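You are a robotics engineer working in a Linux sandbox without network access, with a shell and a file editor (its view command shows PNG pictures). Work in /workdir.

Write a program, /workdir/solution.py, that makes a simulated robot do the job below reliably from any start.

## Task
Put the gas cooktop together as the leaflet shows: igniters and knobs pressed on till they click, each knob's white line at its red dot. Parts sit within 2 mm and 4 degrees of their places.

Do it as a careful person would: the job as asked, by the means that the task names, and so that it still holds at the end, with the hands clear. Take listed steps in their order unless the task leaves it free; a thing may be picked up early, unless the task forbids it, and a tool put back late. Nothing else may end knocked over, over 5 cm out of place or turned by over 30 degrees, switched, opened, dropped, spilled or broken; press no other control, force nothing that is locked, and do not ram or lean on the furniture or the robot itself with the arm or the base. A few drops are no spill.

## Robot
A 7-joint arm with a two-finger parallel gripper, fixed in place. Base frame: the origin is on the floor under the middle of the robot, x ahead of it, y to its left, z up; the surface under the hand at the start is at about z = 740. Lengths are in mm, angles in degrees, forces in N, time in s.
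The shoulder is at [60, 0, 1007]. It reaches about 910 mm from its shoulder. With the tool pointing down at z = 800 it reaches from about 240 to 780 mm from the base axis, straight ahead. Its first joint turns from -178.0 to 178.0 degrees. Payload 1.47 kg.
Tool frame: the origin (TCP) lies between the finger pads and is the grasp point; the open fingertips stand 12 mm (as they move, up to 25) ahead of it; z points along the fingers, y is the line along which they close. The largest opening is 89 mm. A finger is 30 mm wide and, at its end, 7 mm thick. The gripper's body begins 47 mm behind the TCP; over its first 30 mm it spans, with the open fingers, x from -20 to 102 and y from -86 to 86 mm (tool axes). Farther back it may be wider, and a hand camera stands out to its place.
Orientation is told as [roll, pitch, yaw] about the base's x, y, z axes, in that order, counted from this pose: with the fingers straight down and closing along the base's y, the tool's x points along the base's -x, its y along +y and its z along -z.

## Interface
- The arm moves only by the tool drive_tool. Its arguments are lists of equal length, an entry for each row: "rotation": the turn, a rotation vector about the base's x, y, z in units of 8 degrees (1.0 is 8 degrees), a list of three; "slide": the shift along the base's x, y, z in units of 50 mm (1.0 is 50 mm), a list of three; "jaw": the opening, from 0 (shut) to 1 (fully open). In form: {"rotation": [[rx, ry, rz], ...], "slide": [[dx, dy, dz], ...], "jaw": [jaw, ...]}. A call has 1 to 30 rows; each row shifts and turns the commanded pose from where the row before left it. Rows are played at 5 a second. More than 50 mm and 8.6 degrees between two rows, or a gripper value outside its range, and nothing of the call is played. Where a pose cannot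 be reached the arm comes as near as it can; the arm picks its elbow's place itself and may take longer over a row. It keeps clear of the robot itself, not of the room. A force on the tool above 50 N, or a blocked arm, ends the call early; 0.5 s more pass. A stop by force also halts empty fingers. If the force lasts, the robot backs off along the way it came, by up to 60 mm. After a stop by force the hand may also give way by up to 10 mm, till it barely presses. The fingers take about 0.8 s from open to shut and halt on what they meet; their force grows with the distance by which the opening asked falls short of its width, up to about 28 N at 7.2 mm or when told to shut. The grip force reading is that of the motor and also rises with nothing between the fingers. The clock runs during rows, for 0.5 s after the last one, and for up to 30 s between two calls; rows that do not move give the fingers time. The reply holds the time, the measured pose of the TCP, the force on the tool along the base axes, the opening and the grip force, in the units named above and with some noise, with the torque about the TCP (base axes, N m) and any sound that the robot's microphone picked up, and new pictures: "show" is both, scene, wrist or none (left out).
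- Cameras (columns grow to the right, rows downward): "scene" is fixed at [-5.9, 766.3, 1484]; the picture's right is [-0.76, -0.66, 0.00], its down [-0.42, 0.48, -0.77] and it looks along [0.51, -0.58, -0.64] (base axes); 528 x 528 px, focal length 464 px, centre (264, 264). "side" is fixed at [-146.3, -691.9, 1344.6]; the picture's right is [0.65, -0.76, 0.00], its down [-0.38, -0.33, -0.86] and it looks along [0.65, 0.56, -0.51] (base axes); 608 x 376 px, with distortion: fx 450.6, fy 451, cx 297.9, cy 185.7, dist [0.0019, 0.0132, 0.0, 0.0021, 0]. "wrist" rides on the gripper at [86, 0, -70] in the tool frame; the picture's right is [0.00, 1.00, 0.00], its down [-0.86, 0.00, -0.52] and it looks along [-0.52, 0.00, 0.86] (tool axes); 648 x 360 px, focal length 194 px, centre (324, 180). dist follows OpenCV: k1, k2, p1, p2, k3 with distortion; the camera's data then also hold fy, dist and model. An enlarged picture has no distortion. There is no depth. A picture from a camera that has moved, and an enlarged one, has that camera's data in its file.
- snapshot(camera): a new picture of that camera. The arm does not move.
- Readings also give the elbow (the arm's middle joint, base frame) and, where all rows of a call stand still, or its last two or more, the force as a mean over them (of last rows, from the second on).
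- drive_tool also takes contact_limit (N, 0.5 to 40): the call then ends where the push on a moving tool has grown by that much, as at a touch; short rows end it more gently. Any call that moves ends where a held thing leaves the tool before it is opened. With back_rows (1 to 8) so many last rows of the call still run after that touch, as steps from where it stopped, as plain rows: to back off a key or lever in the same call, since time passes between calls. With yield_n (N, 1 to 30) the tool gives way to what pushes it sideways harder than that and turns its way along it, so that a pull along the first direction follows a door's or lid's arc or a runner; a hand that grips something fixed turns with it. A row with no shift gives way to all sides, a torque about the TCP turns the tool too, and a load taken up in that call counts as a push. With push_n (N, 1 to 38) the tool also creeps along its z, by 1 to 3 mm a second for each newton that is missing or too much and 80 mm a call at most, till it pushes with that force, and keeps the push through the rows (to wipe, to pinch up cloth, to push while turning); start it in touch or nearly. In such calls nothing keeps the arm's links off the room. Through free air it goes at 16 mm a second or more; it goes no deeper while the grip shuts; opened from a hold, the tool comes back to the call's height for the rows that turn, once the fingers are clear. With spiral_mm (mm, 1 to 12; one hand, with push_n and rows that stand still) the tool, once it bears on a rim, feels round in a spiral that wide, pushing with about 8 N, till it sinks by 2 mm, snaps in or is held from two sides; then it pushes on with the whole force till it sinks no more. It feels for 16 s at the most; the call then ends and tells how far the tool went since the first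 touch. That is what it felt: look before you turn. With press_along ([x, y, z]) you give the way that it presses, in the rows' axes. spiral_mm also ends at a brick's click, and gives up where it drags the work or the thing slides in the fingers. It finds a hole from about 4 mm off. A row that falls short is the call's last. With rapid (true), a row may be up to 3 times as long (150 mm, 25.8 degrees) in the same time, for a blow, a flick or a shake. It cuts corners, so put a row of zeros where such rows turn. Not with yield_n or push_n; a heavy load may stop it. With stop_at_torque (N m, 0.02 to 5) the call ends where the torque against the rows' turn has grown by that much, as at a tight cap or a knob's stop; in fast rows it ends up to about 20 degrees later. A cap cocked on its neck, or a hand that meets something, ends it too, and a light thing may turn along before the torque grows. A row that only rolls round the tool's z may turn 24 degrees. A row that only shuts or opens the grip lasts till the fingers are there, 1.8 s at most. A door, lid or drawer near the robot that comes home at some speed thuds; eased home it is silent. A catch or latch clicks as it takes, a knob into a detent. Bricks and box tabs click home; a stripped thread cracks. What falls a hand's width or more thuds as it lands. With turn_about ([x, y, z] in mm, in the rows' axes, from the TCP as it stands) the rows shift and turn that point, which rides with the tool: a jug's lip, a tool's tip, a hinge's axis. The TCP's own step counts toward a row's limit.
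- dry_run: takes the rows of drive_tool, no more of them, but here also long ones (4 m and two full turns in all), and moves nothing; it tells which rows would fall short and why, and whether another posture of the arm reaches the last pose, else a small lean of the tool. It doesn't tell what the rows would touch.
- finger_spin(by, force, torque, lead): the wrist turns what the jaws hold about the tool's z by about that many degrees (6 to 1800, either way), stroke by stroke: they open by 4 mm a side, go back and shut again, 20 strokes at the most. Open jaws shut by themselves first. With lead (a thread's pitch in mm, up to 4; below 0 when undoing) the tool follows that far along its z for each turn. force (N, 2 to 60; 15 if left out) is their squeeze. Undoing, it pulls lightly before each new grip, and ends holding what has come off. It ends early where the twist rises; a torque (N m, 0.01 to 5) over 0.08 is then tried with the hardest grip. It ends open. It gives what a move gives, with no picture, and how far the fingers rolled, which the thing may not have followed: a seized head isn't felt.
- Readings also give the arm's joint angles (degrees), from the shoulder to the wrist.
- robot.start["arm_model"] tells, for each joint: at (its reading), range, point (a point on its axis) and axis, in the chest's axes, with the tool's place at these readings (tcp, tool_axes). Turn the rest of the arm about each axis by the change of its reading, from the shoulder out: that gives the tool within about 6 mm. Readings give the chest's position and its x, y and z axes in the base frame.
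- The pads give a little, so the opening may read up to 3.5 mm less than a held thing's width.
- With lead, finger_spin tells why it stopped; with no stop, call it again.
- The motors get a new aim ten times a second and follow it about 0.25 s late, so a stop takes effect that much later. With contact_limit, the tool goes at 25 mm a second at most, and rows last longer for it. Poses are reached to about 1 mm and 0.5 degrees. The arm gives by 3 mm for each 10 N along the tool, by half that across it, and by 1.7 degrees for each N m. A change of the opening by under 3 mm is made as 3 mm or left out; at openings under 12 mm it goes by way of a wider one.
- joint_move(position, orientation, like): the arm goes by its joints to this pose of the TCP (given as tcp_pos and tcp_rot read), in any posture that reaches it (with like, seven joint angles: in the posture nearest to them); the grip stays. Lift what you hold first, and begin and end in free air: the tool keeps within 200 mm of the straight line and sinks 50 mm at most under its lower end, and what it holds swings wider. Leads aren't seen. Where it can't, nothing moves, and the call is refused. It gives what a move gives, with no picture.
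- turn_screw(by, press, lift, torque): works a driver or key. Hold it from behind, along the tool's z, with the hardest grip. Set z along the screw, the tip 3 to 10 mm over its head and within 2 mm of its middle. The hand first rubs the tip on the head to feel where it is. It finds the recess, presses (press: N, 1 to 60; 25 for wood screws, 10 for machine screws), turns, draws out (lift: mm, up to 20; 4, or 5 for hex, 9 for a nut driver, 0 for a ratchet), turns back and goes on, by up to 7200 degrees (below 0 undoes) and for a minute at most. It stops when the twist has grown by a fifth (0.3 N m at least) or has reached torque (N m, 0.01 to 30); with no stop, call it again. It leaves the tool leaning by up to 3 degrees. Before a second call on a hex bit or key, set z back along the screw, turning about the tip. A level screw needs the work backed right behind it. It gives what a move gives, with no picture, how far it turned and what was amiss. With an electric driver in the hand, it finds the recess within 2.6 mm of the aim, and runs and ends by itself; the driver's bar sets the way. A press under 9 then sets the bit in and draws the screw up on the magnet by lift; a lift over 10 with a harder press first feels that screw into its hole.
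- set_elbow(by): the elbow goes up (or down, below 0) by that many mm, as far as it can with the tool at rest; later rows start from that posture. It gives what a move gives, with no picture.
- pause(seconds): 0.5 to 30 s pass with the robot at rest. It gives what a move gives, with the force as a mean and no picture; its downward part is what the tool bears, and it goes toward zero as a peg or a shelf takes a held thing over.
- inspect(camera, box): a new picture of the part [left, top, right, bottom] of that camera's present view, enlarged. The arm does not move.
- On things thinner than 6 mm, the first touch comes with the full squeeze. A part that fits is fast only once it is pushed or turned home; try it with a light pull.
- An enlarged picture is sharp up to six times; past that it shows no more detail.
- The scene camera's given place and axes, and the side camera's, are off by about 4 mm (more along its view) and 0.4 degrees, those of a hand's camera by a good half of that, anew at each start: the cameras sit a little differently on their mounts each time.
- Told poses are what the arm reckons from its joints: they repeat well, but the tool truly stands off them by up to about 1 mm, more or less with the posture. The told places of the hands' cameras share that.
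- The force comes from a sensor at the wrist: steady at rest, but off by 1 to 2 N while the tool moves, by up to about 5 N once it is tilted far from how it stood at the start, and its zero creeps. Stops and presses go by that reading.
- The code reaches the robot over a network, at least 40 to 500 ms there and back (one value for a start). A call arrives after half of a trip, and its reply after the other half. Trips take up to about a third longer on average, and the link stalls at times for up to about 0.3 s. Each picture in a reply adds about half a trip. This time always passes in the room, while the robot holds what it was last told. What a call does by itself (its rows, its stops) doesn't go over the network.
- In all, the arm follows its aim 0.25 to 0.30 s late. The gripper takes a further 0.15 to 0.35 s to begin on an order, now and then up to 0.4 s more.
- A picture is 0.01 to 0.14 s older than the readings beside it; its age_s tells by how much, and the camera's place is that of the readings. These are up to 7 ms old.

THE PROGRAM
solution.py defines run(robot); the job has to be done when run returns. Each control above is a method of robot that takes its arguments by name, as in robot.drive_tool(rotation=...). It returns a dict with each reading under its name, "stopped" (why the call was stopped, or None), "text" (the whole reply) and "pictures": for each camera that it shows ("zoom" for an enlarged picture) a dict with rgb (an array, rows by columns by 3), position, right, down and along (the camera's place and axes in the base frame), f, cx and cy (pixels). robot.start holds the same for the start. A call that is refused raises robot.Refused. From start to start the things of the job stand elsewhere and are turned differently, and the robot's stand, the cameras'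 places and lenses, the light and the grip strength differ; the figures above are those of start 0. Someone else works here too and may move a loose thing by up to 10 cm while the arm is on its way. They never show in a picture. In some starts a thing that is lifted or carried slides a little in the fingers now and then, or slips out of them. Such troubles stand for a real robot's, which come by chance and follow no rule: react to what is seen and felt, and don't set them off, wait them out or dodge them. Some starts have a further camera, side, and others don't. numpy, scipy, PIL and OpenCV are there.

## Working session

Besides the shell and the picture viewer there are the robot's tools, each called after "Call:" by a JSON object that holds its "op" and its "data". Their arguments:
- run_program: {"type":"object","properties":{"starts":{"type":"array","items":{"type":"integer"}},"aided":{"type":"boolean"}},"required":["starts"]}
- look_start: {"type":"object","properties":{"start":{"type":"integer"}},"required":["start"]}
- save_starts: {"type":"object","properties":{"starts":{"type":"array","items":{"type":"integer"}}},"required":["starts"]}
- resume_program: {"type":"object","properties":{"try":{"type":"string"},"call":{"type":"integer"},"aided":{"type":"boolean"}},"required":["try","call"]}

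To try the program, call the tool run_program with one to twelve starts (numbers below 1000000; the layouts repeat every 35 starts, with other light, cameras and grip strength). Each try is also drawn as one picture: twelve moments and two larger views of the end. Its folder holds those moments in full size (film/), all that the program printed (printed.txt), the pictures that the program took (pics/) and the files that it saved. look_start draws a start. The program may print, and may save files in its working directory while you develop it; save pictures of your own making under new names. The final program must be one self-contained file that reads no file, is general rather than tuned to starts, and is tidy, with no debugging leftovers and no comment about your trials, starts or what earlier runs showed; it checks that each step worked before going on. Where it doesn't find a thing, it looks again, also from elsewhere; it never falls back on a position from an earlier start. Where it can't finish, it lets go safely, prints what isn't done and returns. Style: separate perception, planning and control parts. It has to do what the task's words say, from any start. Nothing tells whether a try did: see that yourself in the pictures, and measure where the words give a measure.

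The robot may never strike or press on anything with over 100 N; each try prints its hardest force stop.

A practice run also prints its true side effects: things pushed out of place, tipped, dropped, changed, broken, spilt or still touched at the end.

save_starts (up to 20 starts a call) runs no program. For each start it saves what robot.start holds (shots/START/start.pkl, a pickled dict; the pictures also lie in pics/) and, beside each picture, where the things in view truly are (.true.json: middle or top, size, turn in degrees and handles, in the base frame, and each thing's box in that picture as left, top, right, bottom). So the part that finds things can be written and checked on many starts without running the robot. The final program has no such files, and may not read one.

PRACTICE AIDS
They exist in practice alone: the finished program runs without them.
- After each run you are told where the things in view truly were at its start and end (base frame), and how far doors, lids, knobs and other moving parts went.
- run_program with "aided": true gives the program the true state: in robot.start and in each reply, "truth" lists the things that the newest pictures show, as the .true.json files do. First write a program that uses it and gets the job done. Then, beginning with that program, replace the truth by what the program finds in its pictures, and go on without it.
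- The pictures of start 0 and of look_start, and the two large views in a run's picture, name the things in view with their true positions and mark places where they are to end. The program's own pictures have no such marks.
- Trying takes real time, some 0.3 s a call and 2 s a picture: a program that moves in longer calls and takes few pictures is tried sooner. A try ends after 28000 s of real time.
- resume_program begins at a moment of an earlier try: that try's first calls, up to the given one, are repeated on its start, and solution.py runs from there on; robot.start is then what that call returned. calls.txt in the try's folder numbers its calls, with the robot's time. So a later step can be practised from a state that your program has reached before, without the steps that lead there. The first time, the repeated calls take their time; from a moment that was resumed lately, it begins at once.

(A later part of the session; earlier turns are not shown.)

```bash
cd /workdir && cat src/46_parts.py src/50_kinematics.py
```

```text
@dataclass(eq=False)
class Thing:
    kind: Kind
    frame: np.ndarray
    match: float = 1.0

    @property
    def body(self):
        return self.kind.shape, self.frame

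    @property
    def middle(self):
        return apply(self.frame, self.kind.shape.middle)

    @property
    def evidence(self):
        """The length of its edges that was confirmed, less that which was not."""
        shape = self.kind.shape
        return len(shape.edges(shape.middle + [100, 50, 400])[0]) * shape.step * (self.match - 0.45)

    @property
    def believable(self):
        if self.kind is IGNITER:
            return self.match > (0.66 if is_lying(self.frame) else 0.5)
        return self.match > (0.52 if self.kind is HOLDER else 0.62)

    def overlaps(self, other):
        if np.linalg.norm(self.middle - other.middle) > self.kind.shape.radius + other.kind.shape.radius:
            return False
        small, large = sorted((self, other), key=lambda thing: thing.kind.shape.radius)
        if large.kind is HOLDER and small.kind is IGNITER and not is_lying(small.frame):
            return False
        if large.kind.rings and abs(small.middle[2] - large.middle[2]) < 15:
            if flat_distance(small.middle, large.middle) < large.kind.rings[0][0]:
                return True
        skin = apply(inverse(large.frame) @ small.frame, small.kind.shape.skin)
        return (large.kind.shape.distance(skin, 2.0) < -0.5).mean() > 0.12


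def lying(middle, plug_heading):
    """The frame of an igniter that lies with the middle of its ceramic at a point."""
    return upright(middle, plug_heading) @ pose((0, 0, 0), turn([0, -90, 0])) @ pose((0, 0, -CERAMIC_MIDDLE))


def is_lying(frame):
    return 60 < lean_of(frame) < 120


def colour_fit(views, kind, frame):
    """1 where a thing shows its colour, 0 where it shows another, and in between where glare hides it."""
    colours = np.concatenate([view.colours(apply(frame, kind.face)) for view in views])
    if len(colours) < len(kind.face) / 4:
        return 0.0
    red, green, blue = np.median(colours, 0) + 0.02
    light, green, blue = max(red, green, blue), green / red, blue / red
    if light > 0.8 and blue > 0.5:
        return {"white": 1.0, "wood": 1.0, "metal": 0.95, "brass": 0.9, "dark": 0.9}.get(kind.colour, 0.0)
    return float({"black": light < 0.5 and blue > 0.62,
                  "dark": light < 0.8 and blue > 0.62,
                  "metal": light > 0.2 and blue > 0.56 and green < 1.2,
                  "white": light > 0.25 and blue > 0.5 and green < 1.2,
                  "brass": blue < 0.52 and green > 0.56,
                  "wood": blue < 0.85 and 0.68 < green < 1,
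                  "red": green < 0.58}[kind.colour])


def share_seen(view, shape, frame, in_front=()):
    edges = shape.edges(apply(inverse(frame), view.eye))[0]
    return len(view.outline(shape, frame, in_front)[0]) / max(1, len(edges))


def turns_to_mark(views, kind, frame):
    """The turns of a frame about its z at which the part's mark stands out, the clearest first."""
    frames = [frame @ upright((0, 0, 0), yaw) for yaw in np.arange(0, 360, 1.5)]
    contrast = np.zeros(len(frames))
    for view in views:
        pixels = [view.project(np.array([apply(f, points) for f in frames])) for points in kind.mark]
        left_in, left_out, right_in, right_out = (sample(view.soft, p).mean(1) for p in pixels)
        contrast += ((left_in - left_out) * (right_in - right_out)).sum(1) * view.shows(np.hstack(pixels)).all(1)
    peaks = (contrast == ndimage.maximum_filter1d(contrast, 15, mode="wrap")) & (contrast >= 0.4 * contrast.max())
    return [frames[i] for i in np.argsort(-contrast)[:60] if peaks[i]][:3] or [frame]


def best_turned(plan, score_at, yaws, least, apart, count):
    """The places and yaws at which a pattern scores best."""
    scores = np.array([score_at(turn(yaw * UP)) for yaw in yaws])
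    return [(plan.places[cell], yaws[scores[(slice(None), *cell)].argmax()])
            for cell in plan.peaks(scores.max(0), least, apart, count)]


def round_guesses(plan, view, kind, floor):
    scores = np.mean([plan.rings(view, radius, floor + height) for radius, height in kind.rings], 0)
    return [pose([*plan.places[cell], floor]) for cell in plan.peaks(scores, 0.3, 8, kind.count + 5)]


def support_guesses(plan, view, kind, floor):
    image, shown = plan.lay(view, view.soft.max(2), floor + 26)
    around = cv2.morphologyEx(image, cv2.MORPH_CLOSE, np.ones((2 * round(8 / plan.step) + 1,) * 2))
    bars = shown * np.clip(4 * (1 - image / (around + 1e-3)), 0, 1)
    found = best_turned(plan, lambda rotation: correlate(bars, plan.kernel(SQUARE @ rotation.T, 1.0).real),
                        np.arange(0, 90, 2.5), 0.4, 30, 3)
    return [upright([*place, floor], yaw) for place, yaw in found]


def holder_guesses(plan, view, kind, floor):
    grain = plan.grain(view, floor + 18.5)
    points, tangents = kind.shape.edges(1000 * UP)
    found = best_turned(plan, lambda rotation: plan.match(grain, points @ rotation.T, tangents @ rotation.T),
                        np.arange(0, 180, 4.0), 0.35, 20, 3)
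    return [upright([*place, floor], yaw) for place, yaw in found]


def igniter_guesses(plan, view, kind, floor):
    white, shown = plan.lay(view, view.soft.min(2), floor + 5)
    shown = ndimage.binary_erosion(shown, iterations=round(6 / plan.step))
    bands = [grid(7, plan.step, (1, 0, 0), (0, 0.3, 0)) + [0, y, 0] for y in (0, -8, 8)]

    def contrast(rotation):
        on, left, right = (correlate(white, plan.kernel(band @ rotation.T, 1.0).real) for band in bands)
        return (on - np.maximum(left, right)) * shown

    found = best_turned(plan, contrast, np.arange(0, 180, 15.0), 0.03, 8, 8)
    return [lying([*place, floor + 4.5], yaw) for place, yaw in found]


def guesses(view, kind, floor, allowed):
    """Rough frames at which a kind of thing may rest on a level floor."""
    pixel = float(view.pixel_size(view.on_plane(view.size / 2, floor)))
    plan = Plan([view], floor, max(pixel, 1.5 if kind in (SUPPORT, HOLDER) else 0.8), allowed)
    guess = {SUPPORT: support_guesses, HOLDER: holder_guesses, IGNITER: igniter_guesses}.get(kind, round_guesses)
    return guess(plan, view, kind, floor)


def fit_lying_igniter(views, frame, in_front=()):
    middle, plug_heading = apply(frame, (0, 0, CERAMIC_MIDDLE)), heading(-frame[:3, 2])
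    tries = [best_shift(views, IGNITER.shape, lying(middle, plug_heading + flip + twist), grid(3.5, 0.5), in_front)
             for flip in (0, 180) for twist in (0, -7, 7, -14, 14)]
    tries.sort(key=lambda f: -edge_match(views, IGNITER.shape, f, in_front))
    fits = [fit(views, IGNITER.shape, f, SLIDE_TURN, (0.8, 0.5, 0.4), in_front, pivot=(0, 0, CERAMIC_MIDDLE))
            for f in tries[:3]]
    return max(fits, key=lambda f: edge_match(views, IGNITER.shape, f, in_front))


def fit_resting(views, kind, frame, in_front=(), turn_known=False):
    """A thing drawn onto the pictures from a rough frame, sliding and turning only as a thing at rest can."""
    if kind is IGNITER and is_lying(frame):
        frame = fit_lying_igniter(views, frame, in_front)
    else:
        if kind.mark and not turn_known:
            frame = turns_to_mark(views, kind, frame)[0]
        frame = best_shift(views, kind.shape, frame, grid(3, 0.6), in_front)
        starts = turns_to_mark(views, kind, frame) if kind.mark else []
        fits = [fit(views, kind.shape, start, SLIDE_TURN if kind.period else SLIDE, (2, 1.2, 0.8, 0.5), in_front)
                for start in ([frame] if turn_known or not starts else []) + starts]
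        frame = max(fits, key=lambda f: edge_match(views, kind.shape, f, in_front) + 0.015 * (f is fits[0]))
    return Thing(kind, frame, edge_match(views, kind.shape, frame, in_front) * colour_fit(views, kind, frame))


def fit_held(view, kind, frame, hand):
    """A held part drawn onto a picture: it may have slid along the pads and tipped between them.

    One picture hardly tells the distance, so that is left as it was unless a change fits clearly better.
    """
    shape, in_front = kind.shape, [(hand, view.tool)]
    across = view.tool[:3, 1]
    sideways = unit(np.cross(across, apply(frame, shape.middle) - view.eye))
    depth = np.cross(sideways, across)
    axes = np.c_[sideways, across, frame[:3, 2] if kind.period else depth]
    spin = (5,) if kind.period or kind is IGNITER else ()
    start = best_shift([view], shape, frame, grid(5, 0.4, sideways, 0.25 * across), in_front)
    found = fit([view], shape, start, (0, 1) + spin, (1.2, 0.8, 0.5, 0.4), in_front, axes, shape.middle)
    steady = Thing(kind, found, edge_match([view], shape, found, in_front))
    if kind is IGNITER:
        #DBG say('  held',f'{steady.match:.2f}',np.round(np.kron(np.eye(2),axes.T)@change_between(frame,steady.frame),1))
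        return steady
    tipped = [moved(frame, np.r_[0, 0, 0, angle * across], shape.middle) for angle in (0, -4, 4, -8, 8, -13, 13, -19, 19)]
    starts = sorted((best_shift([view], shape, start, grid(9, 0.75, sideways, depth), in_front) for start in tipped),
                    key=lambda start: -edge_match([view], shape, start, in_front))
    fits = [fit([view], shape, start, (0, 1, 2, 4) + spin, (1.2, 0.8, 0.5, 0.4), in_front, axes, shape.middle)
            for start in starts[:3] + [found]]
    slid = max((Thing(kind, f, edge_match([view], shape, f, in_front)) for f in fits), key=lambda thing: thing.match)
    #DBG say('  held', *[f'{t.match:.2f} {np.round(np.kron(np.eye(2),np.array([np.cross(across,UP),across,UP]))@change_between(frame,t.frame),1)}' for t in (steady,slid)])
    return slid if slid.match > steady.match + 0.05 else steady


class World:
    """What stands where: the cooktop, the parts that are fitted to it, and the loose things."""

    def __init__(self, cooktop):
        self.cooktop, self.bench = cooktop, cooktop[2, 3] - COOKTOP_HEIGHT
        self.leaflet = cooktop
        self.fitted, self.loose = [], []

    def move_cooktop(self, frame):
        for thing in self.fitted:
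            thing.frame = frame @ inverse(self.cooktop) @ thing.frame
        self.cooktop = frame

    def bodies(self, without=None):
        fixed = [(PLATE, self.cooktop), (FITTINGS, self.cooktop), (LEAFLET, self.leaflet)]
        return fixed + [thing.body for thing in self.fitted + self.loose if thing is not without]

    def is_free(self, point, radius, without=None):
        return all(flat_distance(point, thing.middle) > radius + thing.kind.shape.radius
                   for thing in self.loose if thing is not without)

    def over_plate(self, points, border=0.0):
        local = np.abs(apply(inverse(self.cooktop), points))
        return (local[..., 0] < 145 + border) & (local[..., 1] < 250 + border)

    def bench_in_sight(self, view, points):
        """Where neither the cooktop nor the leaflet comes between the camera and the bench."""
        local = apply(inverse(self.leaflet), points)
        at_plate_height = view.on_plane(view.project(points + 8 * UP), self.cooktop[2, 3])
        behind_leaflet = (local[..., 0] > 140) & (np.abs(local[..., 1]) < 235)
        off_the_front = local[..., 0] < -BENCH_FRONT
        return ~(self.over_plate(points) | self.over_plate(at_plate_height, -5) | behind_leaflet | off_the_front)

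    def missing(self, kind):
        return kind.count - sum(thing.kind is kind for thing in self.fitted)

    def sightings(self, view, kind, floor, allowed):
        plate = [(PLATE, self.cooktop)]
        frames = [frame for frame in guesses(view, kind, floor, allowed) if colour_fit([view], kind, frame)]
        things = [fit_resting([view], kind, frame, plate) for frame in frames]
        seen = [share_seen(view, *thing.body, plate) for thing in things]
        return [Thing(kind, thing.frame, thing.match * min(1, share + 0.2))
                for thing, share in zip(things, seen) if thing.believable and share > 0.4]

    def standing_igniters(self, view, holder):
        things = [Thing(IGNITER, holder.frame @ pose(hole - 7 * UP)) for hole in HOLES]
        found = [fit_resting([view], IGNITER, thing.frame, [holder.body]) for thing in things
                 if share_seen(view, *thing.body) > 0.8]
        return [thing for thing in found if thing.believable]

    def update(self, views, dropped=None):
        """Bring the loose things in line with the pictures; a `dropped` kind is also sought on the plate."""
        plate = [(PLATE, self.cooktop)]
        found = [thing for thing in self.loose if all(share_seen(view, *thing.body, plate) < 0.9 for view in views)]
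        for view in views:
            for kind in filter(self.missing, KINDS):
                found += self.sightings(view, kind, self.bench, functools.partial(self.bench_in_sight, view))
                if kind is dropped:
                    found += [thing for thing in self.sightings(view, kind, self.cooktop[2, 3], self.over_plate)
                              if not any(thing.overlaps(other) for other in self.fitted)]
        holders = sorted((thing for thing in found if thing.kind is HOLDER), key=lambda thing: -thing.match)
        if not holders:
            holders = [thing for thing in self.loose if thing.kind is HOLDER]
        found = [thing for thing in found if thing.kind is not HOLDER] + holders[:1]
        if holders and self.missing(IGNITER):
            found += [thing for view in views for thing in self.standing_igniters(view, holders[0])]
        self.loose = []
        for thing in sorted(found, key=lambda thing: -thing.evidence):
            if not any(thing.overlaps(other) for other in self.loose):
                self.loose.append(thing)


# ----------------------------------------------------------------------------
# Planning
# ----------------------------------------------------------------------------

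class Kinematics:
    """The arm's joints for a pose of the tool, with the elbow straight above the line to the wrist."""

    FREE = [0, 1, 3, 4, 5, 6]

    def __init__(self, start):
        model = start["arm_model"]
        chest = pose(start["chest position"], np.array(start["chest axes"]).T)
        self.at, self.range = np.array(model["at"]), np.array(model["range"])
        self.points = apply(chest, model["point"])
        self.axes = unit(np.array(model["axis"]) @ chest[:3, :3].T)
        self.tool = chest @ pose(model["tcp"], np.array(model["tool_axes"]).T)
        self.shoulder = self.points[1]

    def azimuth(self, point):
        return heading(point - self.shoulder)

    def roll(self, tool):
        """How far the camera is turned from facing away from the shoulder."""
        return wrap(heading(tool[:3, 1]) + 90 - self.azimuth(tool[:3, 3]))

    def forward(self, joints):
        frame, points, axes = np.eye(4), [], []
        for point, axis, angle in zip(self.points, self.axes, joints - self.at):
            points.append(apply(frame, point))
            axes.append(frame[:3, :3] @ axis)
            rotation = turn(axis * angle)
            frame = frame @ pose(point - rotation @ point, rotation)
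        return frame @ self.tool, np.array(points), np.array(axes)

    def joints(self, tool):
        """The joint angles for a pose, or None where it is out of reach."""
        joints = np.array([self.azimuth(tool[:3, 3]), 15, 0, 110, 0, 60, -self.roll(tool)])
        for _ in range(40):
            reached, points, axes = self.forward(joints)
            miss = np.r_[tool[:3, 3] - reached[:3, 3], 200 * cv2.Rodrigues(tool[:3, :3] @ reached[:3, :3].T)[0].ravel()]
            if np.linalg.norm(miss) < 0.5:
                return joints
            rates = np.r_[np.cross(axes, reached[:3, 3] - points).T, 200 * axes.T][:, self.FREE]
            step = np.degrees(np.linalg.solve(rates.T @ rates + 25 * np.eye(6), rates.T @ miss))
            joints[self.FREE] += step * min(1, 20 / np.abs(step).max())
        return None

    def strain(self, tool):
        """Zero for an easy pose; it grows towards a straight elbow or wrist and towards the joints' ends."""
        joints = self.joints(tool)
        if joints is None:
            return np.inf
        elbow, twist, bend, roll = joints[3], abs(joints[4]), joints[5], abs(joints[6])
        if elbow < 32 or elbow > 172 or bend < 12 or roll > 166:
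            return np.inf
        return sum(max(0, over) ** 2 for over in ((55 - elbow) / 15, (twist - 60) / 30, (28 - bend) / 10, (roll - 90) / 40))
```

```bash
cd /workdir && cat src/52_planning.py src/60_arm.py
```

```text
def clearance(tool, opening, bodies):
    """The least distance between the hand and the bodies. The top of the plate is a floor, not an obstacle."""
    skin = apply(tool, hand_shape(round(opening)).skin)
    least = 10.0
    for shape, frame in bodies:
        points = apply(inverse(frame), skin)
        near = np.linalg.norm(points - shape.middle, axis=1) < shape.radius + least
        if shape is PLATE:
            near &= points[:, 2] < -1
        if near.any():
            least = min(least, shape.distance(points[near], least).min())
    return least


@dataclass
class Grip:
    """A way to hold a part."""

    tool: np.ndarray        # the tool's pose in the part's frame
    width: float
    cost: float = 0.0


@dataclass
class Handling:
    """A grip, and where the part is taken and put with it."""

    grip: Grip
    opening: float
    start: np.ndarray
    goal: np.ndarray
    cost: float

    @property
    def tool(self):
        return self.start @ self.grip.tool


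def fingertips_at(point, rotation, width):
    return pose(point - fingertip(width) * rotation[:, 2], rotation)


def upright_grips(kind):
    """The grips on a part that stands as it is fitted."""
    if kind is SUPPORT:
        return [Grip(fingertips_at(np.array([0.15 * lean - 46, 0, kind.grip_level - 0.1 * lean]), hand_down(0, lean), 6),
                     6, (lean / 25) ** 2) for lean in (0, 10, 18, 25, 32, 40)]

    def grips(sides, width, level, lowest, cost):
        for side, lean, offset in itertools.product(sides, (0, 10, 20), (0, -4, 4, -8, 8)):
            height = max(level, lowest + PAD_HALF_WIDTH * math.sin(math.radians(lean)))
            yield Grip(fingertips_at(offset * towards(side) + height * UP, hand_down(side, lean), width), width,
                       cost + (lean / 9) ** 2 + (offset / 5) ** 2)

    every_side = np.arange(0, 360, 10)
    if kind is KNOB:
        return [*grips((0, 180), kind.width, kind.grip_level, 15, 0), *grips(every_side, 38, 3, 1.5, 3)]
    lowest = 5.5 if kind in BASES.values() else 9 if kind is IGNITER else 1.2
    return list(grips(every_side if kind.period else [0], kind.width, kind.grip_level, lowest, 0))


def lying_grips():
    """The grips from above on a lying igniter: by its sides, or else by its ends."""
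    back = inverse(lying(4.5 * UP, 0))
    by_sides = [Grip(back @ fingertips_at(along * towards(side), hand_down(side), 9), 9, (along / 7) ** 2)
                for side in (0, 180) for along in (0, -5, 5, -10, 10, -14, 14)]
    by_ends = [Grip(back @ fingertips_at(along * towards(side) + [1.35, 0, 0], hand_down(side), 29.3), 29.3,
                    4 + (along / 7) ** 2) for side in (90, 270) for along in (0, -5, 5, -9, 9, -12, 12)]
    return by_sides + by_ends


def raising_grip():
    """The slanted grip on a lying igniter, with a corner of the pads, that lets a quarter turn stand it up."""
    rotation = hand_down(0, 60)
    corner = np.array([-3.0, 0, 0])
    return Grip(inverse(lying(4.5 * UP, 0)) @ fingertips_at(corner + PAD_HALF_WIDTH * rotation[:, 0], rotation, 9), 9)


def alike_frames(kind, frame):
    """All the frames in which an upright part is the same as in this one."""
    return [frame @ upright((0, 0, 0), yaw) for yaw in np.arange(0, 360, kind.period or 10)]


def best_stand(kinematics, grip, frames, bodies, gaps):
    """The best of the part's frames for a grip, as (cost, opening, frame); `gaps` are per finger."""
    best = np.inf, None, None
    for frame in sorted(frames, key=lambda f: abs(kinematics.roll(f @ grip.tool))):
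        tool = frame @ grip.tool
        roll_cost = (kinematics.roll(tool) / 150) ** 2
        if roll_cost >= best[0]:
            break
        room, opening = max((min(gap, clearance(tool, grip.width + 2 * gap, bodies)), grip.width + 2 * gap)
                            for gap in gaps)
        cost = roll_cost + (3 / room - 3 / max(gaps)) * 4 if room > 0.9 else np.inf
        if cost < best[0]:
            cost += max(kinematics.strain(tool), kinematics.strain(shifted(tool, 70 * UP)))
        if cost < best[0]:
            best = cost, opening, frame
    return best


def plan_handling(kinematics, grips, starts, goals, bodies):
    """The easiest way to take a part in one of its `starts` and put it in one of the `goals`, or None."""
    best, least = None, np.inf
    for grip in sorted(grips, key=lambda g: g.cost):
        if grip.cost >= least:
            break
        put_cost, _, goal = best_stand(kinematics, grip, goals, bodies, (3,))
        if grip.cost + put_cost >= least:
            continue
        take_cost, opening, start = best_stand(kinematics, grip, starts, bodies, (6, 4, 2.5, 1.6))
        if grip.cost + put_cost + take_cost < least:
            least = grip.cost + put_cost + take_cost
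            best = Handling(grip, opening, start, goal, least)
    return best


class Room:
    """The free space: within reach, off the leaflet, and over the low things with a margin."""

    CELL, REACH = 5.0, 1200.0

    def __init__(self, kinematics, world, margin):
        self.kinematics, self.to_leaflet = kinematics, inverse(world.leaflet)
        self.corners = [apply(world.cooktop, (x, y, 0)) for x in (-100, -20) for y in (-370, -250, 0, 250, 370)]
        self.heights = np.full((round(2 * self.REACH / self.CELL),) * 2, world.bench + 15)
        points = np.concatenate([apply(frame, shape.skin) for shape, frame in world.bodies() if shape is not LEAFLET])
        np.maximum.at(self.heights, self.cells(points), points[:, 2])
        self.heights = ndimage.grey_dilation(self.heights, size=7) + margin

    def cells(self, points):
        return tuple(np.clip((points[:, :2] + self.REACH) / self.CELL, 0, len(self.heights) - 1).astype(int).T)

    def lift(self, tool, skin):
        """How far the tool must rise for the points that ride with it to be over everything."""
        points = apply(tool, skin)
        return max(0.0, float((self.heights[self.cells(points)] - points[:, 2]).max()))

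    def trouble(self, tool, skin):
        """Zero for a pose that the arm reaches, well clear of the leaflet."""
        joints = self.kinematics.joints(tool)
        stretch = 30 if joints is None else max(0.0, 28 - joints[3])
        return stretch + 3 * (15 - LEAFLET.distance(apply(self.to_leaflet @ tool, skin), 15.0).min())


def paced(poses, step):
    """A line of poses cut into rows that start and end gently."""
    changes = [change_between(a, b) for a, b in zip(poses, poses[1:])]
    clock = np.cumsum([0] + [max(np.linalg.norm(c[:3]) / step, np.linalg.norm(c[3:]) / 8, 1e-6) for c in changes])
    if clock[-1] < 0.01:
        return []
    pace = np.convolve(np.ones(math.ceil(clock[-1])), np.ones(3))
    rows = []
    for moment in clock[-1] * np.cumsum(pace) / pace.sum():
        i = min(np.searchsorted(clock, moment, "right"), len(changes)) - 1
        rows.append(moved(poses[i], changes[i] * (moment - clock[i]) / (clock[i + 1] - clock[i])))
    return rows


def plan_track(room, start, goal, skin, via, timing):
    """Poses from over the start to over the goal, no higher than the things on the way make it needful.

    The hand turns between the two shares of the way that `timing` gives. Also tells the track's cost.
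    """
    kinematics = room.kinematics
    sides = [heading(frame[:3, 1]) + 90 for frame in (start, goal)]
    leans = [hand_down(side).T @ frame[:3, :3] for side, frame in zip(sides, (start, goal))]
    swing = (wrap(kinematics.azimuth(goal[:3, 3]) - kinematics.azimuth(start[:3, 3]))
             + kinematics.roll(goal) - kinematics.roll(start))
    tip = turn_between(*leans)
    stations = np.array([start[:3, 3], *via, goal[:3, 3]])
    lengths = np.cumsum([0] + [flat_distance(a, b) + 1e-3 for a, b in zip(stations, stations[1:])])
    count = math.ceil(max(lengths[-1] / 12, (abs(swing) + np.linalg.norm(tip)) / 5 / np.ptp(timing))) + 1
    shares = np.linspace(0, 1, count)
    places = np.c_[np.array([np.interp(shares * lengths[-1], lengths, stations[:, i]) for i in (0, 1)]).T,
                   start[2, 3] + shares * (goal[2, 3] - start[2, 3])]
    poses = [pose(place, hand_down(sides[0] + turned * swing) @ turn(turned * tip) @ leans[0])
             for place, turned in zip(places, np.interp(shares, timing, (0, 1)))]
    needed = ndimage.maximum_filter1d([p[2, 3] + room.lift(p, skin) for p in poses], 5)
    heights = (needed - 8 * np.abs(np.arange(count) - np.arange(count)[:, None])).max(1)
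    nearest = min(flat_distance(place, kinematics.shoulder) for place in places)
    cost = lengths[-1] + 4 * heights.max() + 20 * max(0, 230 - nearest)
    return [shifted(p, (height - p[2, 3]) * UP) for p, height in zip(poses, heights)], cost


def best_track(room, start, goal, skin):
    """The cheapest track that is free of trouble, or else the one with the least."""
    tried = []
    for timing in ((0, 1), (0.4, 1), (0, 0.5)):
        tracks = [plan_track(room, start, goal, skin, via, timing) for via in [[]] + [[c] for c in room.corners]]
        for track, _ in sorted(tracks, key=lambda found: found[1]):
            tried.append((sum(room.trouble(p, skin) for p in track[1:-1:3]), track))
            if tried[-1][0] == 0:
                return track
    #DBG say('    troubled route',round(min(t[0] for t in tried),1))
    return min(tried, key=lambda found: found[0])[1]


def plan_route(room, start, goal, skin, step):
    """Legs of rows that go up, across and down; `skin` holds the points of the hand and its load."""
    track = best_track(room, start, goal, skin)
    swing = sum(np.linalg.norm(change_between(a, b)[3:]) for a, b in zip(track, track[1:]))
    cuts = np.linspace(0, len(track) - 1, math.ceil(max(len(track) / 35, swing / 70)) + 1).astype(int)
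    legs = [paced(track[first:last + 1], step) for first, last in zip(cuts, cuts[1:])]
    return [paced([start, track[0]], step / 2) + legs[0], *legs[1:], paced([track[-1], goal], step / 2)]


# ----------------------------------------------------------------------------
# Control: the arm, its fingers and its camera
# ----------------------------------------------------------------------------

class Setback(Exception):
    """A step did not go as planned; it may be tried again."""


class Slipped(Setback):
    """The held thing left the fingers."""


class Arm:
    """`tool` is the measured pose of the tool and `aim` the commanded one, around which it settles."""

    ROWS_PER_CALL = 30

    def __init__(self, robot):
        self.robot = robot
        self.kinematics = Kinematics(robot.start)
        self.sounds = ""
        self.note(robot.start)
        self.aim, self.jaw = self.tool, self.opening
        self.weigh()
        self.mount = inverse(self.tool) @ told_camera(robot.start["pictures"]["wrist"])
        self.lens = View(robot.start["pictures"]["wrist"], np.eye(4), self.mount)

    def note(self, reply):
        rotation = Rotation.from_euler("xyz", reply["tcp_rot"], degrees=True).as_matrix() @ FINGERS_DOWN
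        self.tool = pose(reply["tcp_pos"], rotation)
        self.opening, self.squeeze = reply["gripper_width"], reply["gripper_force"]
        self.force = np.array(reply["contact_force"], float)
        self.joints = np.array(reply["joint angles"], float)
        self.stopped, self.rested = reply["stopped"] or "", False
        self.sounds += str(reply.get("heard", ""))
        #DBG extra(reply)
        #DBG if self.stopped and 'as was asked' not in self.stopped: say('    STOP',self.stopped)
        if "left the tool" in self.stopped:
            self.aim = self.tool
            raise Slipped("it slipped out of the fingers")

    @property
    def hand(self):
        return hand_shape(round(self.opening))

    def play(self, poses, **options):
        """Drive through poses, one a row. Tells whether all of them were played."""
        for first in range(0, len(poses), self.ROWS_PER_CALL):
            line = [self.aim] + poses[first:first + self.ROWS_PER_CALL]
            rows = np.array([change_between(a, b) for a, b in zip(line, line[1:])])
            self.note(self.robot.drive_tool(slide=(rows[:, :3] / 50).tolist(), rotation=(rows[:, 3:] / 8).tolist(),
                                            jaw=[self.jaw / WIDEST_OPENING] * len(rows), **options))
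            if "on the row's line" in self.stopped:
                way = unit(line[-1][:3, 3] - line[0][:3, 3])
                self.aim = shifted(line[0], way * (way @ (self.tool[:3, 3] - line[0][:3, 3])))
                return False
            self.aim = line[-1]
            miss = change_between(self.tool, self.aim)
            if self.stopped or max(np.linalg.norm(miss[:3]), np.linalg.norm(miss[3:])) > 3 + 0.8 * np.linalg.norm(self.force):
                #DBG say('    SHORT',np.round(miss,1),self.joints,self.force)
                self.aim = self.tool
                return False
        return True

    def follow(self, poses):
        if not self.play(poses):
            raise Setback("the arm did not get where it was sent")

    def glide(self, target, step=12.0):
        self.follow(paced([self.aim, target], step))

    def touch(self, target, limit=3.0, step=0.8):
        """Creep towards a pose. Tells whether something was met on the way."""
        change = change_between(self.aim, target)
        count = max(1, math.ceil(np.linalg.norm(change[:3]) / step))
        return not self.play([moved(self.aim, change * (i + 1) / count) for i in range(count)], contact_limit=limit)

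    @property
    def clicked(self):
        return "snap" in self.sounds or "click" in self.sounds

    @property
    def push(self):
        """The force on the tool since it was last weighed."""
        return self.force - self.weight

    def weigh(self):
        self.weight = self.force

    def press(self, force, depth):
        """Push straight down, giving way sideways, till it clicks, bears that force or has sunk that deep."""
        floor = self.tool[2, 3] - depth
        for _ in range(25):
            if self.clicked or self.push[2] > force - 1 or self.tool[2, 3] < floor:
                return
            sideways = self.push * [1, 1, 0]
            step = unit(sideways) * np.clip(0.3 * (np.linalg.norm(sideways) - 0.7), 0, 1.5)
            step -= np.clip(0.35 * (force - self.push[2]), 1, 3.5) * UP
            self.follow([shifted(self.aim, step / 2), shifted(self.aim, step)])
            #DBG say('   push',np.round(self.tool[:3,3],1),round(self.aim[2,3]-self.tool[2,3],1),self.push,self.sounds)

    def rub(self, radius):
        """Bear lightly on what was met and go once round a circle. Tells whether the tool sank in."""
        centre, height = pose(np.r_[self.aim[:2, 3], self.tool[2, 3] - 2.5], self.aim[:3, :3]), self.tool[2, 3]
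        for angles in np.split(np.arange(0, 360, 30), 2):
            self.follow([shifted(centre, radius * towards(angle)) for angle in angles])
            #DBG say('   rub',radius,np.round((self.tool-centre)[:2,3],1),round(self.tool[2,3]-height,1),self.push)
            if self.tool[2, 3] < height - 1.3:
                self.follow([pose(self.tool[:3, 3], self.aim[:3, :3])])
                return True
        self.follow([centre])
        return False

    def relax(self):
        """Take back the push, so that the hand stays where it is when it lets go."""
        if self.tool[2, 3] - self.aim[2, 3] > 1.5:
            self.glide(pose(self.tool[:3, 3] - 0.7 * UP, self.aim[:3, :3]), 4)

    def rest(self, seconds=0.5):
        self.note(self.robot.pause(seconds=seconds))
        self.rested = True

    def set_jaw(self, opening):
        self.jaw = float(np.clip(opening, 0, WIDEST_OPENING))
        self.play([self.aim] * 4)

    def go_by_joints(self, target, like=None):
        """Go to a pose, in the plain posture unless another is given."""
        like = self.kinematics.joints(target) if like is None else like
        if like is None:
            raise Setback("the place is out of reach")
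        angles = Rotation.from_matrix(target[:3, :3] @ FINGERS_DOWN).as_euler("xyz", degrees=True)
        self.note(self.robot.joint_move(position=target[:3, 3].tolist(), orientation=angles.tolist(), like=like.tolist()))
        self.aim = self.tool if self.stopped else target

    def straighten(self):
        """Rows let the elbow wander: bring it back to the plain posture, in steps that barely move the tool."""
        start, plain = self.joints, self.kinematics.joints(self.aim)
        if plain is None or np.abs(plain - start).max() < 20:
            return
        first, middle, last = (self.kinematics.forward(joints)[0][:3, 3] for joints in np.linspace(start, plain, 3))
        steps = math.ceil(math.sqrt(np.linalg.norm(middle - (first + last) / 2) / 4 + 0.1))
        #DBG say('    straighten',start,steps)
        for step in range(1, steps + 1):
            self.go_by_joints(self.aim, start + (plain - start) * step / steps)

    def eye_pose(self, eye, point, camera_side):
        """The tool's pose that has the camera at `eye` with `point` in clear view, above the fingers."""
        ahead = (point - eye) @ towards(camera_side)
        squint = math.degrees(math.acos(self.mount[2, 2]))
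        rotation = hand_down(camera_side, math.degrees(math.atan2(ahead, eye[2] - point[2])) + squint - 12)
        return pose(eye - rotation @ self.mount[:3, 3], rotation)

    def look(self, point=None, zoom=1.0):
        """A picture from the hand's camera, enlarged around a point, with the hand masked out."""
        if not self.rested:
            self.rest()
        if zoom <= 1:
            reply = self.robot.snapshot(camera="wrist")
        else:
            self.lens.remount(self.tool @ self.mount)
            size = np.round(self.lens.size / min(zoom, 6))
            corner = np.clip(np.round(self.lens.project(point) - size / 2), 0, self.lens.size - size)
            reply = self.robot.inspect(camera="wrist", box=np.r_[corner, corner + size].astype(int).tolist())
        view = View(reply["pictures"]["wrist" if zoom <= 1 else "zoom"], self.tool, self.mount)
        view.mask(self.hand, self.tool)
        #DBG keep(self,view)
        return view
```

```bash
cd /workdir && cat src/70_job.py
```

```text
# ----------------------------------------------------------------------------
# Control: looking around
# ----------------------------------------------------------------------------

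def locate_cooktop(arm):
    """Look around from high up until the cooktop shows; gives its frame."""
    kinematics, height = arm.kinematics, BENCH_HEIGHT_GUESS + COOKTOP_HEIGHT
    ahead, views = kinematics.azimuth(arm.tool[:3, 3]), []
    for turns in ((-35, 0, 35), (70, 105), (-70, -105)):
        for side in ahead + np.array(turns):
            point = kinematics.shoulder * [1, 1, 0] + 500 * towards(side) + height * UP
            target = arm.eye_pose(point - 60 * towards(side) + 480 * UP, point, side)
            if abs(wrap(side)) < 160:
                arm.go_by_joints(target)
                views.append(arm.look(point, 2))
        for rise in (0, -20, 20, -40, 40):
            frame, score = find_cooktop(views[-3:], height + rise)
            if score > 0.7:
                return fit(views[-3:], FITTINGS, frame, (0, 1, 2, 5), (3, 2, 1.5))
    raise Setback("the cooktop is not to be seen")


def measure_cooktop(arm, cooktop):
    """Feel how high the plate is, then find the camera's mount and the cooktop's frame together."""
    spot, yaw = apply(cooktop, np.mean(FREE_SPOTS, 0)), yaw_of(cooktop)
    above = pose(spot + 110 * UP, hand_down(yaw))
    arm.set_jaw(14)
    arm.go_by_joints(shifted(above, 50 * UP))
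    arm.glide(shifted(above, (fingertip(14) - 95) * UP), 25)
    if not arm.touch(shifted(arm.aim, -35 * UP)):
        raise Setback("the plate is not where it was seen")
    arm.rest()
    cooktop = shifted(cooktop, (arm.tool[2, 3] - fingertip(arm.opening) - cooktop[2, 3]) * UP)
    arm.glide(above, 25)
    views = []
    for roll in (-105, -35, 35, 105):
        arm.go_by_joints(pose(above[:3, 3], hand_down(yaw + roll)))
        views.append(arm.look())
    arm.mount, cooktop, miss = calibrate(views, cooktop, arm.mount)
    #DBG say('CAL',arm.mount[:3,3],cooktop[:3,3],yaw_of(cooktop),miss)
    arm.glide(shifted(arm.aim, 80 * UP), 25)
    return cooktop


class Worker:
    """Moves the arm among the things, and keeps the world up to date."""

    def __init__(self, arm, world):
        self.arm, self.world, self.kinematics = arm, world, arm.kinematics
        self.load = None
        self.last_seen = {}

    @property
    def skin(self):
        """The points that ride with the tool."""
        arm = self.arm
        skins = [hand_shape(round(opening)).skin[::2] for opening in (arm.opening, max(arm.jaw, arm.opening))]
        return np.concatenate(skins + ([apply(self.load.frame, self.load.kind.shape.skin)] if self.load else []))

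    def travel(self, target):
        arm, room = self.arm, Room(self.kinematics, self.world, 12 if self.load else 25)
        *legs, descent = plan_route(room, arm.aim, target, self.skin, 24 if self.load else 42)
        for leg in legs:
            arm.follow(leg)
            arm.straighten()
        arm.follow(descent)

    def survey(self, aside=0.0, dropped=None):
        """Look over the whole bench; `aside` shifts the camera, for a fresh angle."""
        arm, yaw = self.arm, yaw_of(self.world.cooktop)
        bench = upright(self.kinematics.shoulder * [1, 1, 0] + self.world.bench * UP, yaw)
        left = [(720, 420, 520), (540, 450, 470), (370, 400, 380)]
        tiles = left + [(370, 0, 370)] + [(x, -y, eye) for x, y, eye in left[::-1]]
        self.travel(pose(apply(bench, (400, 100, 380)), hand_down(yaw)))
        views = []
        for x, y, eye in tiles:
            point = apply(bench, (x, y, 0))
            arm.go_by_joints(arm.eye_pose(apply(bench, (eye, 0.9 * y + aside, 500)), point, yaw))
            views.append(arm.look(point, 3))
        self.world.update(views, dropped)
        #DBG say('SURVEY',[(t.kind.name,round(t.match,2)) for t in self.world.loose])

    def view_from_above(self, point, height, zoom, attempt=0):
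        """Look down at a point; each further attempt does so from another side."""
        outward = self.kinematics.azimuth(point)
        eye = point + height * UP + (0.35 * height * towards(outward + 60 + 120 * attempt) if attempt else 0)
        room, skin = Room(self.kinematics, self.world, 40), self.skin
        options = [(self.arm.eye_pose(eye - back * towards(outward), point, outward + roll), abs(roll) / 60 + back / 40)
                   for roll in (0, -45, 45, -90, 90) for back in (0, 50, 100, 150, 200)]
        options = [(shifted(target, room.lift(target, skin) * UP), cost) for target, cost in options]
        target = min(options, key=lambda o: o[1] + self.kinematics.strain(o[0]) + room.trouble(o[0], skin))[0]
        self.travel(target)
        return self.arm.look(point, zoom)

    def find(self, kind):
        """A loose part of a kind, freshly seen from close by."""
        world = self.world
        for aside in (None, 100, -100):
            if aside is not None:
                self.survey(aside, kind)
            for attempt in range(4):
                known = [thing for thing in world.loose if thing.kind is kind]
                if kind in self.last_seen and attempt < 2:
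                    point = self.last_seen[kind]
                elif known:
                    point = max(known, key=lambda thing: thing.match).middle
                else:
                    break
                self.arm.jaw = WIDEST_OPENING
                view = self.view_from_above(point, 330 if kind is SUPPORT else 250, 1.8 if kind is SUPPORT else 2, attempt)
                before = list(world.loose)
                world.update([view], kind if kind in self.last_seen else None)
                seen = [thing for thing in world.loose if thing.kind is kind and thing not in before
                        and share_seen(view, *thing.body, [(PLATE, world.cooktop)]) > 0.85]
                if seen:
                    return max(seen, key=lambda thing: thing.match - flat_distance(thing.middle, point) / 500)
        raise Setback("it is not to be seen")

    def sight_cooktop(self):
        """Correct the cooktop's frame by a picture from where the hand is."""
        arm, world = self.arm, self.world
        view = arm.look()
        in_front = [thing.body for thing in world.fitted]
        if self.load:
            view.mask(self.load.kind.shape, arm.tool @ self.load.frame)
        frame, match, shown = refit_cooktop([view], world.cooktop, in_front)
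        #DBG say('  cooktop',round(match,2),shown,np.round(change_between(world.cooktop,frame)[[0,1,2,5]],2))
        if match < 0.45 or shown < 150:
            raise Setback("the cooktop is not where it was")
        world.move_cooktop(frame)

    def zoom_on(self, thing):
        distance = np.linalg.norm(thing.middle - apply(self.arm.tool, self.arm.mount[:3, 3]))
        return self.arm.look(thing.middle, max(1.01, 0.85 * distance / (thing.kind.shape.radius + 15)))

    def take(self, thing, handling):
        """Grip a loose part as planned."""
        arm, world, kind, grip = self.arm, self.world, thing.kind, handling.grip
        #DBG say(' take',kind.name,np.round(thing.middle,1),f'm {thing.match:.2f} cost {handling.cost:.1f} open {handling.opening} w {grip.width} grip',np.round(grip.tool[:3,3],1),'lean',round(180-lean_of(handling.tool)),'roll',round(self.kinematics.roll(handling.tool)),round(self.kinematics.roll(handling.goal@grip.tool)))
        arm.jaw = max(handling.opening, 14)
        self.travel(shifted(handling.tool, 55 * UP))
        tool = handling.tool
        in_front = [body for body in world.bodies(thing) if body[0] is not LEAFLET]
        view = self.zoom_on(thing)
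        if share_seen(view, *thing.body, in_front) > 0.5:
            seen = fit_resting([view], kind, thing.frame, in_front, turn_known=True)
            #DBG say('  again',round(seen.match,2),np.round(change_between(thing.frame,seen.frame)[[0,1,5]],1))
            if seen.match < 0.5:
                raise Setback("it has been moved")
            tool = seen.frame @ inverse(thing.frame) @ tool
            thing.frame = seen.frame
        arm.jaw = handling.opening
        arm.glide(shifted(tool, 32 * UP))
        on_floor = kind is IGNITER and is_lying(thing.frame)
        met = arm.touch(shifted(tool, 5 * UP), 3, 2) or arm.touch(shifted(tool, -3 * on_floor * UP))
        #DBG say('  down',met,np.round(change_between(tool,arm.tool)[:3],1),arm.force)
        if met and arm.tool[2, 3] > tool[2, 3] + 2.5:
            raise Setback("the fingers met something on the way down")
        arm.set_jaw(grip.width - kind.squash if kind.squash else 0)
        #DBG say('  shut',arm.opening,arm.squeeze,arm.force)
        if not -4 < arm.opening - grip.width < 1.5:
            arm.set_jaw(handling.opening)
            raise Setback("the fingers did not close on it")
        in_hand = inverse(arm.tool) @ thing.frame
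        middle = apply(in_hand, (0, 0, CERAMIC_MIDDLE) if on_floor else grip.tool[:3, 3] * [0, 0, 1])
        world.loose.remove(thing)
        self.load = Thing(kind, shifted(in_hand, -middle[1] * np.array([0, 1, 0])))

    def sight_load(self):
        """Correct the held part's pose in the hand by a picture."""
        arm, kind = self.arm, self.load.kind
        held = Thing(kind, arm.tool @ self.load.frame)
        view = self.zoom_on(held)
        view.masked[:] = 0
        seen = fit_held(view, kind, held.frame, arm.hand)
        if seen.match < 0.35:
            raise Setback("the part does not show in the fingers")
        self.load.frame = inverse(arm.tool) @ seen.frame

    def holding_at(self, frame):
        """The tool's pose that has the held part in a frame."""
        if not self.load.kind.period and not is_lying(frame):
            frame = frame @ upright((0, 0, 0), -yaw_of(inverse(self.arm.aim @ self.load.frame) @ frame))
        return frame @ inverse(self.load.frame)

    def let_go(self):
        arm = self.arm
        load, self.load = self.load, None
        thing = Thing(load.kind, arm.tool @ load.frame)
        arm.set_jaw(max(arm.opening + 7, 15))
        arm.glide(shifted(arm.aim, 55 * UP))
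        return thing

    def lower(self, goal):
        """Aim the held part at its place and lower it till it rests. Gives the tool's height at which it is seated."""
        arm, world, kind = self.arm, self.world, self.load.kind
        self.sight_cooktop()
        self.sight_load()
        seated = self.holding_at(world.cooktop @ goal)
        gap, level = kind.entry - kind.seat, seated[2, 3]
        arm.follow(paced([arm.aim, shifted(seated, (gap + 7) * UP), shifted(seated, (gap + 2.5) * UP)], 3))
        arm.weigh()
        #DBG say('  lag',(arm.tool-seated)[:2,3])
        arm.follow([shifted(arm.aim, (arm.aim - arm.tool)[:3, 3] * [0.5, 0.5, 0] - 0.5 * UP)] * (flat_distance(arm.aim[:3, 3], arm.tool[:3, 3]) > 0.7))
        radii = [1.8, 2.6, 3.6]
        while True:
            met = arm.touch(shifted(arm.aim, (level - kind.sag - 3 - arm.aim[2, 3]) * UP), 4, 1)
            #DBG say('  put',met,np.round(change_between(seated,arm.tool),1),arm.push)
            if arm.tool[2, 3] < level + kind.slack or not radii:
                return level
            while radii and not arm.rub(radii.pop(0)):
                pass

    def put(self, goal):
        """Set the held part into its place; `goal` is its frame there, in the cooktop's frame."""
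        arm, world, kind = self.arm, self.world, self.load.kind
        hover = kind.entry - kind.seat + 7
        self.travel(shifted(world.cooktop @ goal @ inverse(self.load.frame), hover * UP))
        for attempt in range(3):
            arm.sounds = ""
            level = self.lower(goal)
            if arm.tool[2, 3] < level + kind.slack:
                break
            #DBG if kind is SEAL: arm.press(25,25); say('  forced',arm.tool[2,3]-level,arm.push); break
            arm.glide(shifted(arm.aim, (level + hover - arm.aim[2, 3]) * UP), 5)
        else:
            raise Setback("it does not go into its place")
        if kind.clicks:
            arm.press(46, arm.tool[2, 3] - level + 3)
            #DBG say('  pressed',round(arm.tool[2,3]-level,1),arm.push,arm.sounds)
        arm.relax()
        thing = self.let_go()
        thing.frame = world.cooktop @ goal
        world.fitted.append(thing)
        view = self.zoom_on(thing)
        seen = fit_resting([view], kind, thing.frame, [t.body for t in world.fitted[:-1]] + [(FITTINGS, world.cooktop)], True)
        #DBG say('  check',round(seen.match,2),np.round(change_between(thing.frame,seen.frame)[[0,1,5]],1))

    def stage_igniter(self, thing):
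        """Lay an igniter on the plate, where there is room for the slanted grip."""
        arm, world = self.arm, self.world
        goals = [world.cooktop @ lying(spot + 4.5 * UP, side) for spot in FREE_SPOTS for side in (-90, 90)]
        goals = [goal for goal in goals if world.is_free(goal[:3, 3], 40, thing)][:2]
        handling = plan_handling(self.kinematics, lying_grips(), [thing.frame], goals, world.bodies(thing))
        if handling is None:
            raise Setback("there is no room to grip it")
        self.take(thing, handling)
        laid = handling.goal @ inverse(self.load.frame)
        self.travel(shifted(laid, 6 * UP))
        arm.touch(shifted(laid, -3 * UP))
        thing = self.let_go()
        place = inverse(world.cooktop) @ handling.goal
        self.sight_cooktop()
        thing.frame = world.cooktop @ place
        thing = fit_resting([self.zoom_on(thing)], IGNITER, thing.frame)
        #DBG say('  staged',round(thing.match,2),np.round(change_between(handling.goal,thing.frame)[:3],1),round(heading(-thing.frame[:3,2])))
        world.loose.append(thing)
        return thing

    def install(self, kind, at):
        world = self.world
        thing = self.find(kind)
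        goals = alike_frames(kind, world.cooktop @ pose(at + kind.seat * UP))
        if is_lying(thing.frame):
            thing = self.stage_igniter(thing)
            grips, starts = [raising_grip()], [thing.frame]
        else:
            grips, starts = upright_grips(kind), alike_frames(kind, thing.frame)
        handling = plan_handling(self.kinematics, grips, starts, goals, world.bodies(thing))
        if handling is None:
            raise Setback("there is no room to grip it")
        thing.frame = handling.start
        goal = inverse(world.cooktop) @ handling.goal
        self.take(thing, handling)
        self.put(goal)
        self.last_seen.pop(kind, None)


STEPS = ([(IGNITER, at) for at in SOCKETS.values()]
         + [(parts[size], at) for parts in (BASES, CROWNS, CAPS) for size, at in BURNERS.items()]
         + [(kind, at) for kind in (SEAL, COLLAR, KNOB) for at in STEMS.values()]
         + [(SUPPORT, at) for at in BURNERS.values()])


def run(robot):
    arm = Arm(robot)
    world = World(measure_cooktop(arm, locate_cooktop(arm)))
    worker = Worker(arm, world)
    worker.survey()
    for kind, at in STEPS:
        for attempt in range(4):
            try:
                worker.install(kind, at)
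                break
            except Setback as trouble:
                print(kind.name, trouble)
                #DBG say('SETBACK',kind.name,trouble)
                if isinstance(trouble, Slipped):
                    point = apply(arm.tool @ worker.load.frame, kind.shape.middle)
                    point[2] = world.cooktop[2, 3] if world.over_plate(point) else world.bench
                    #DBG say('  fell at',apply(inverse(world.cooktop),apply(arm.tool @ worker.load.frame,(0,0,0))),arm.sounds)
                    worker.last_seen[kind], worker.load = point, None
                elif worker.load:
                    return
        else:
            return
```

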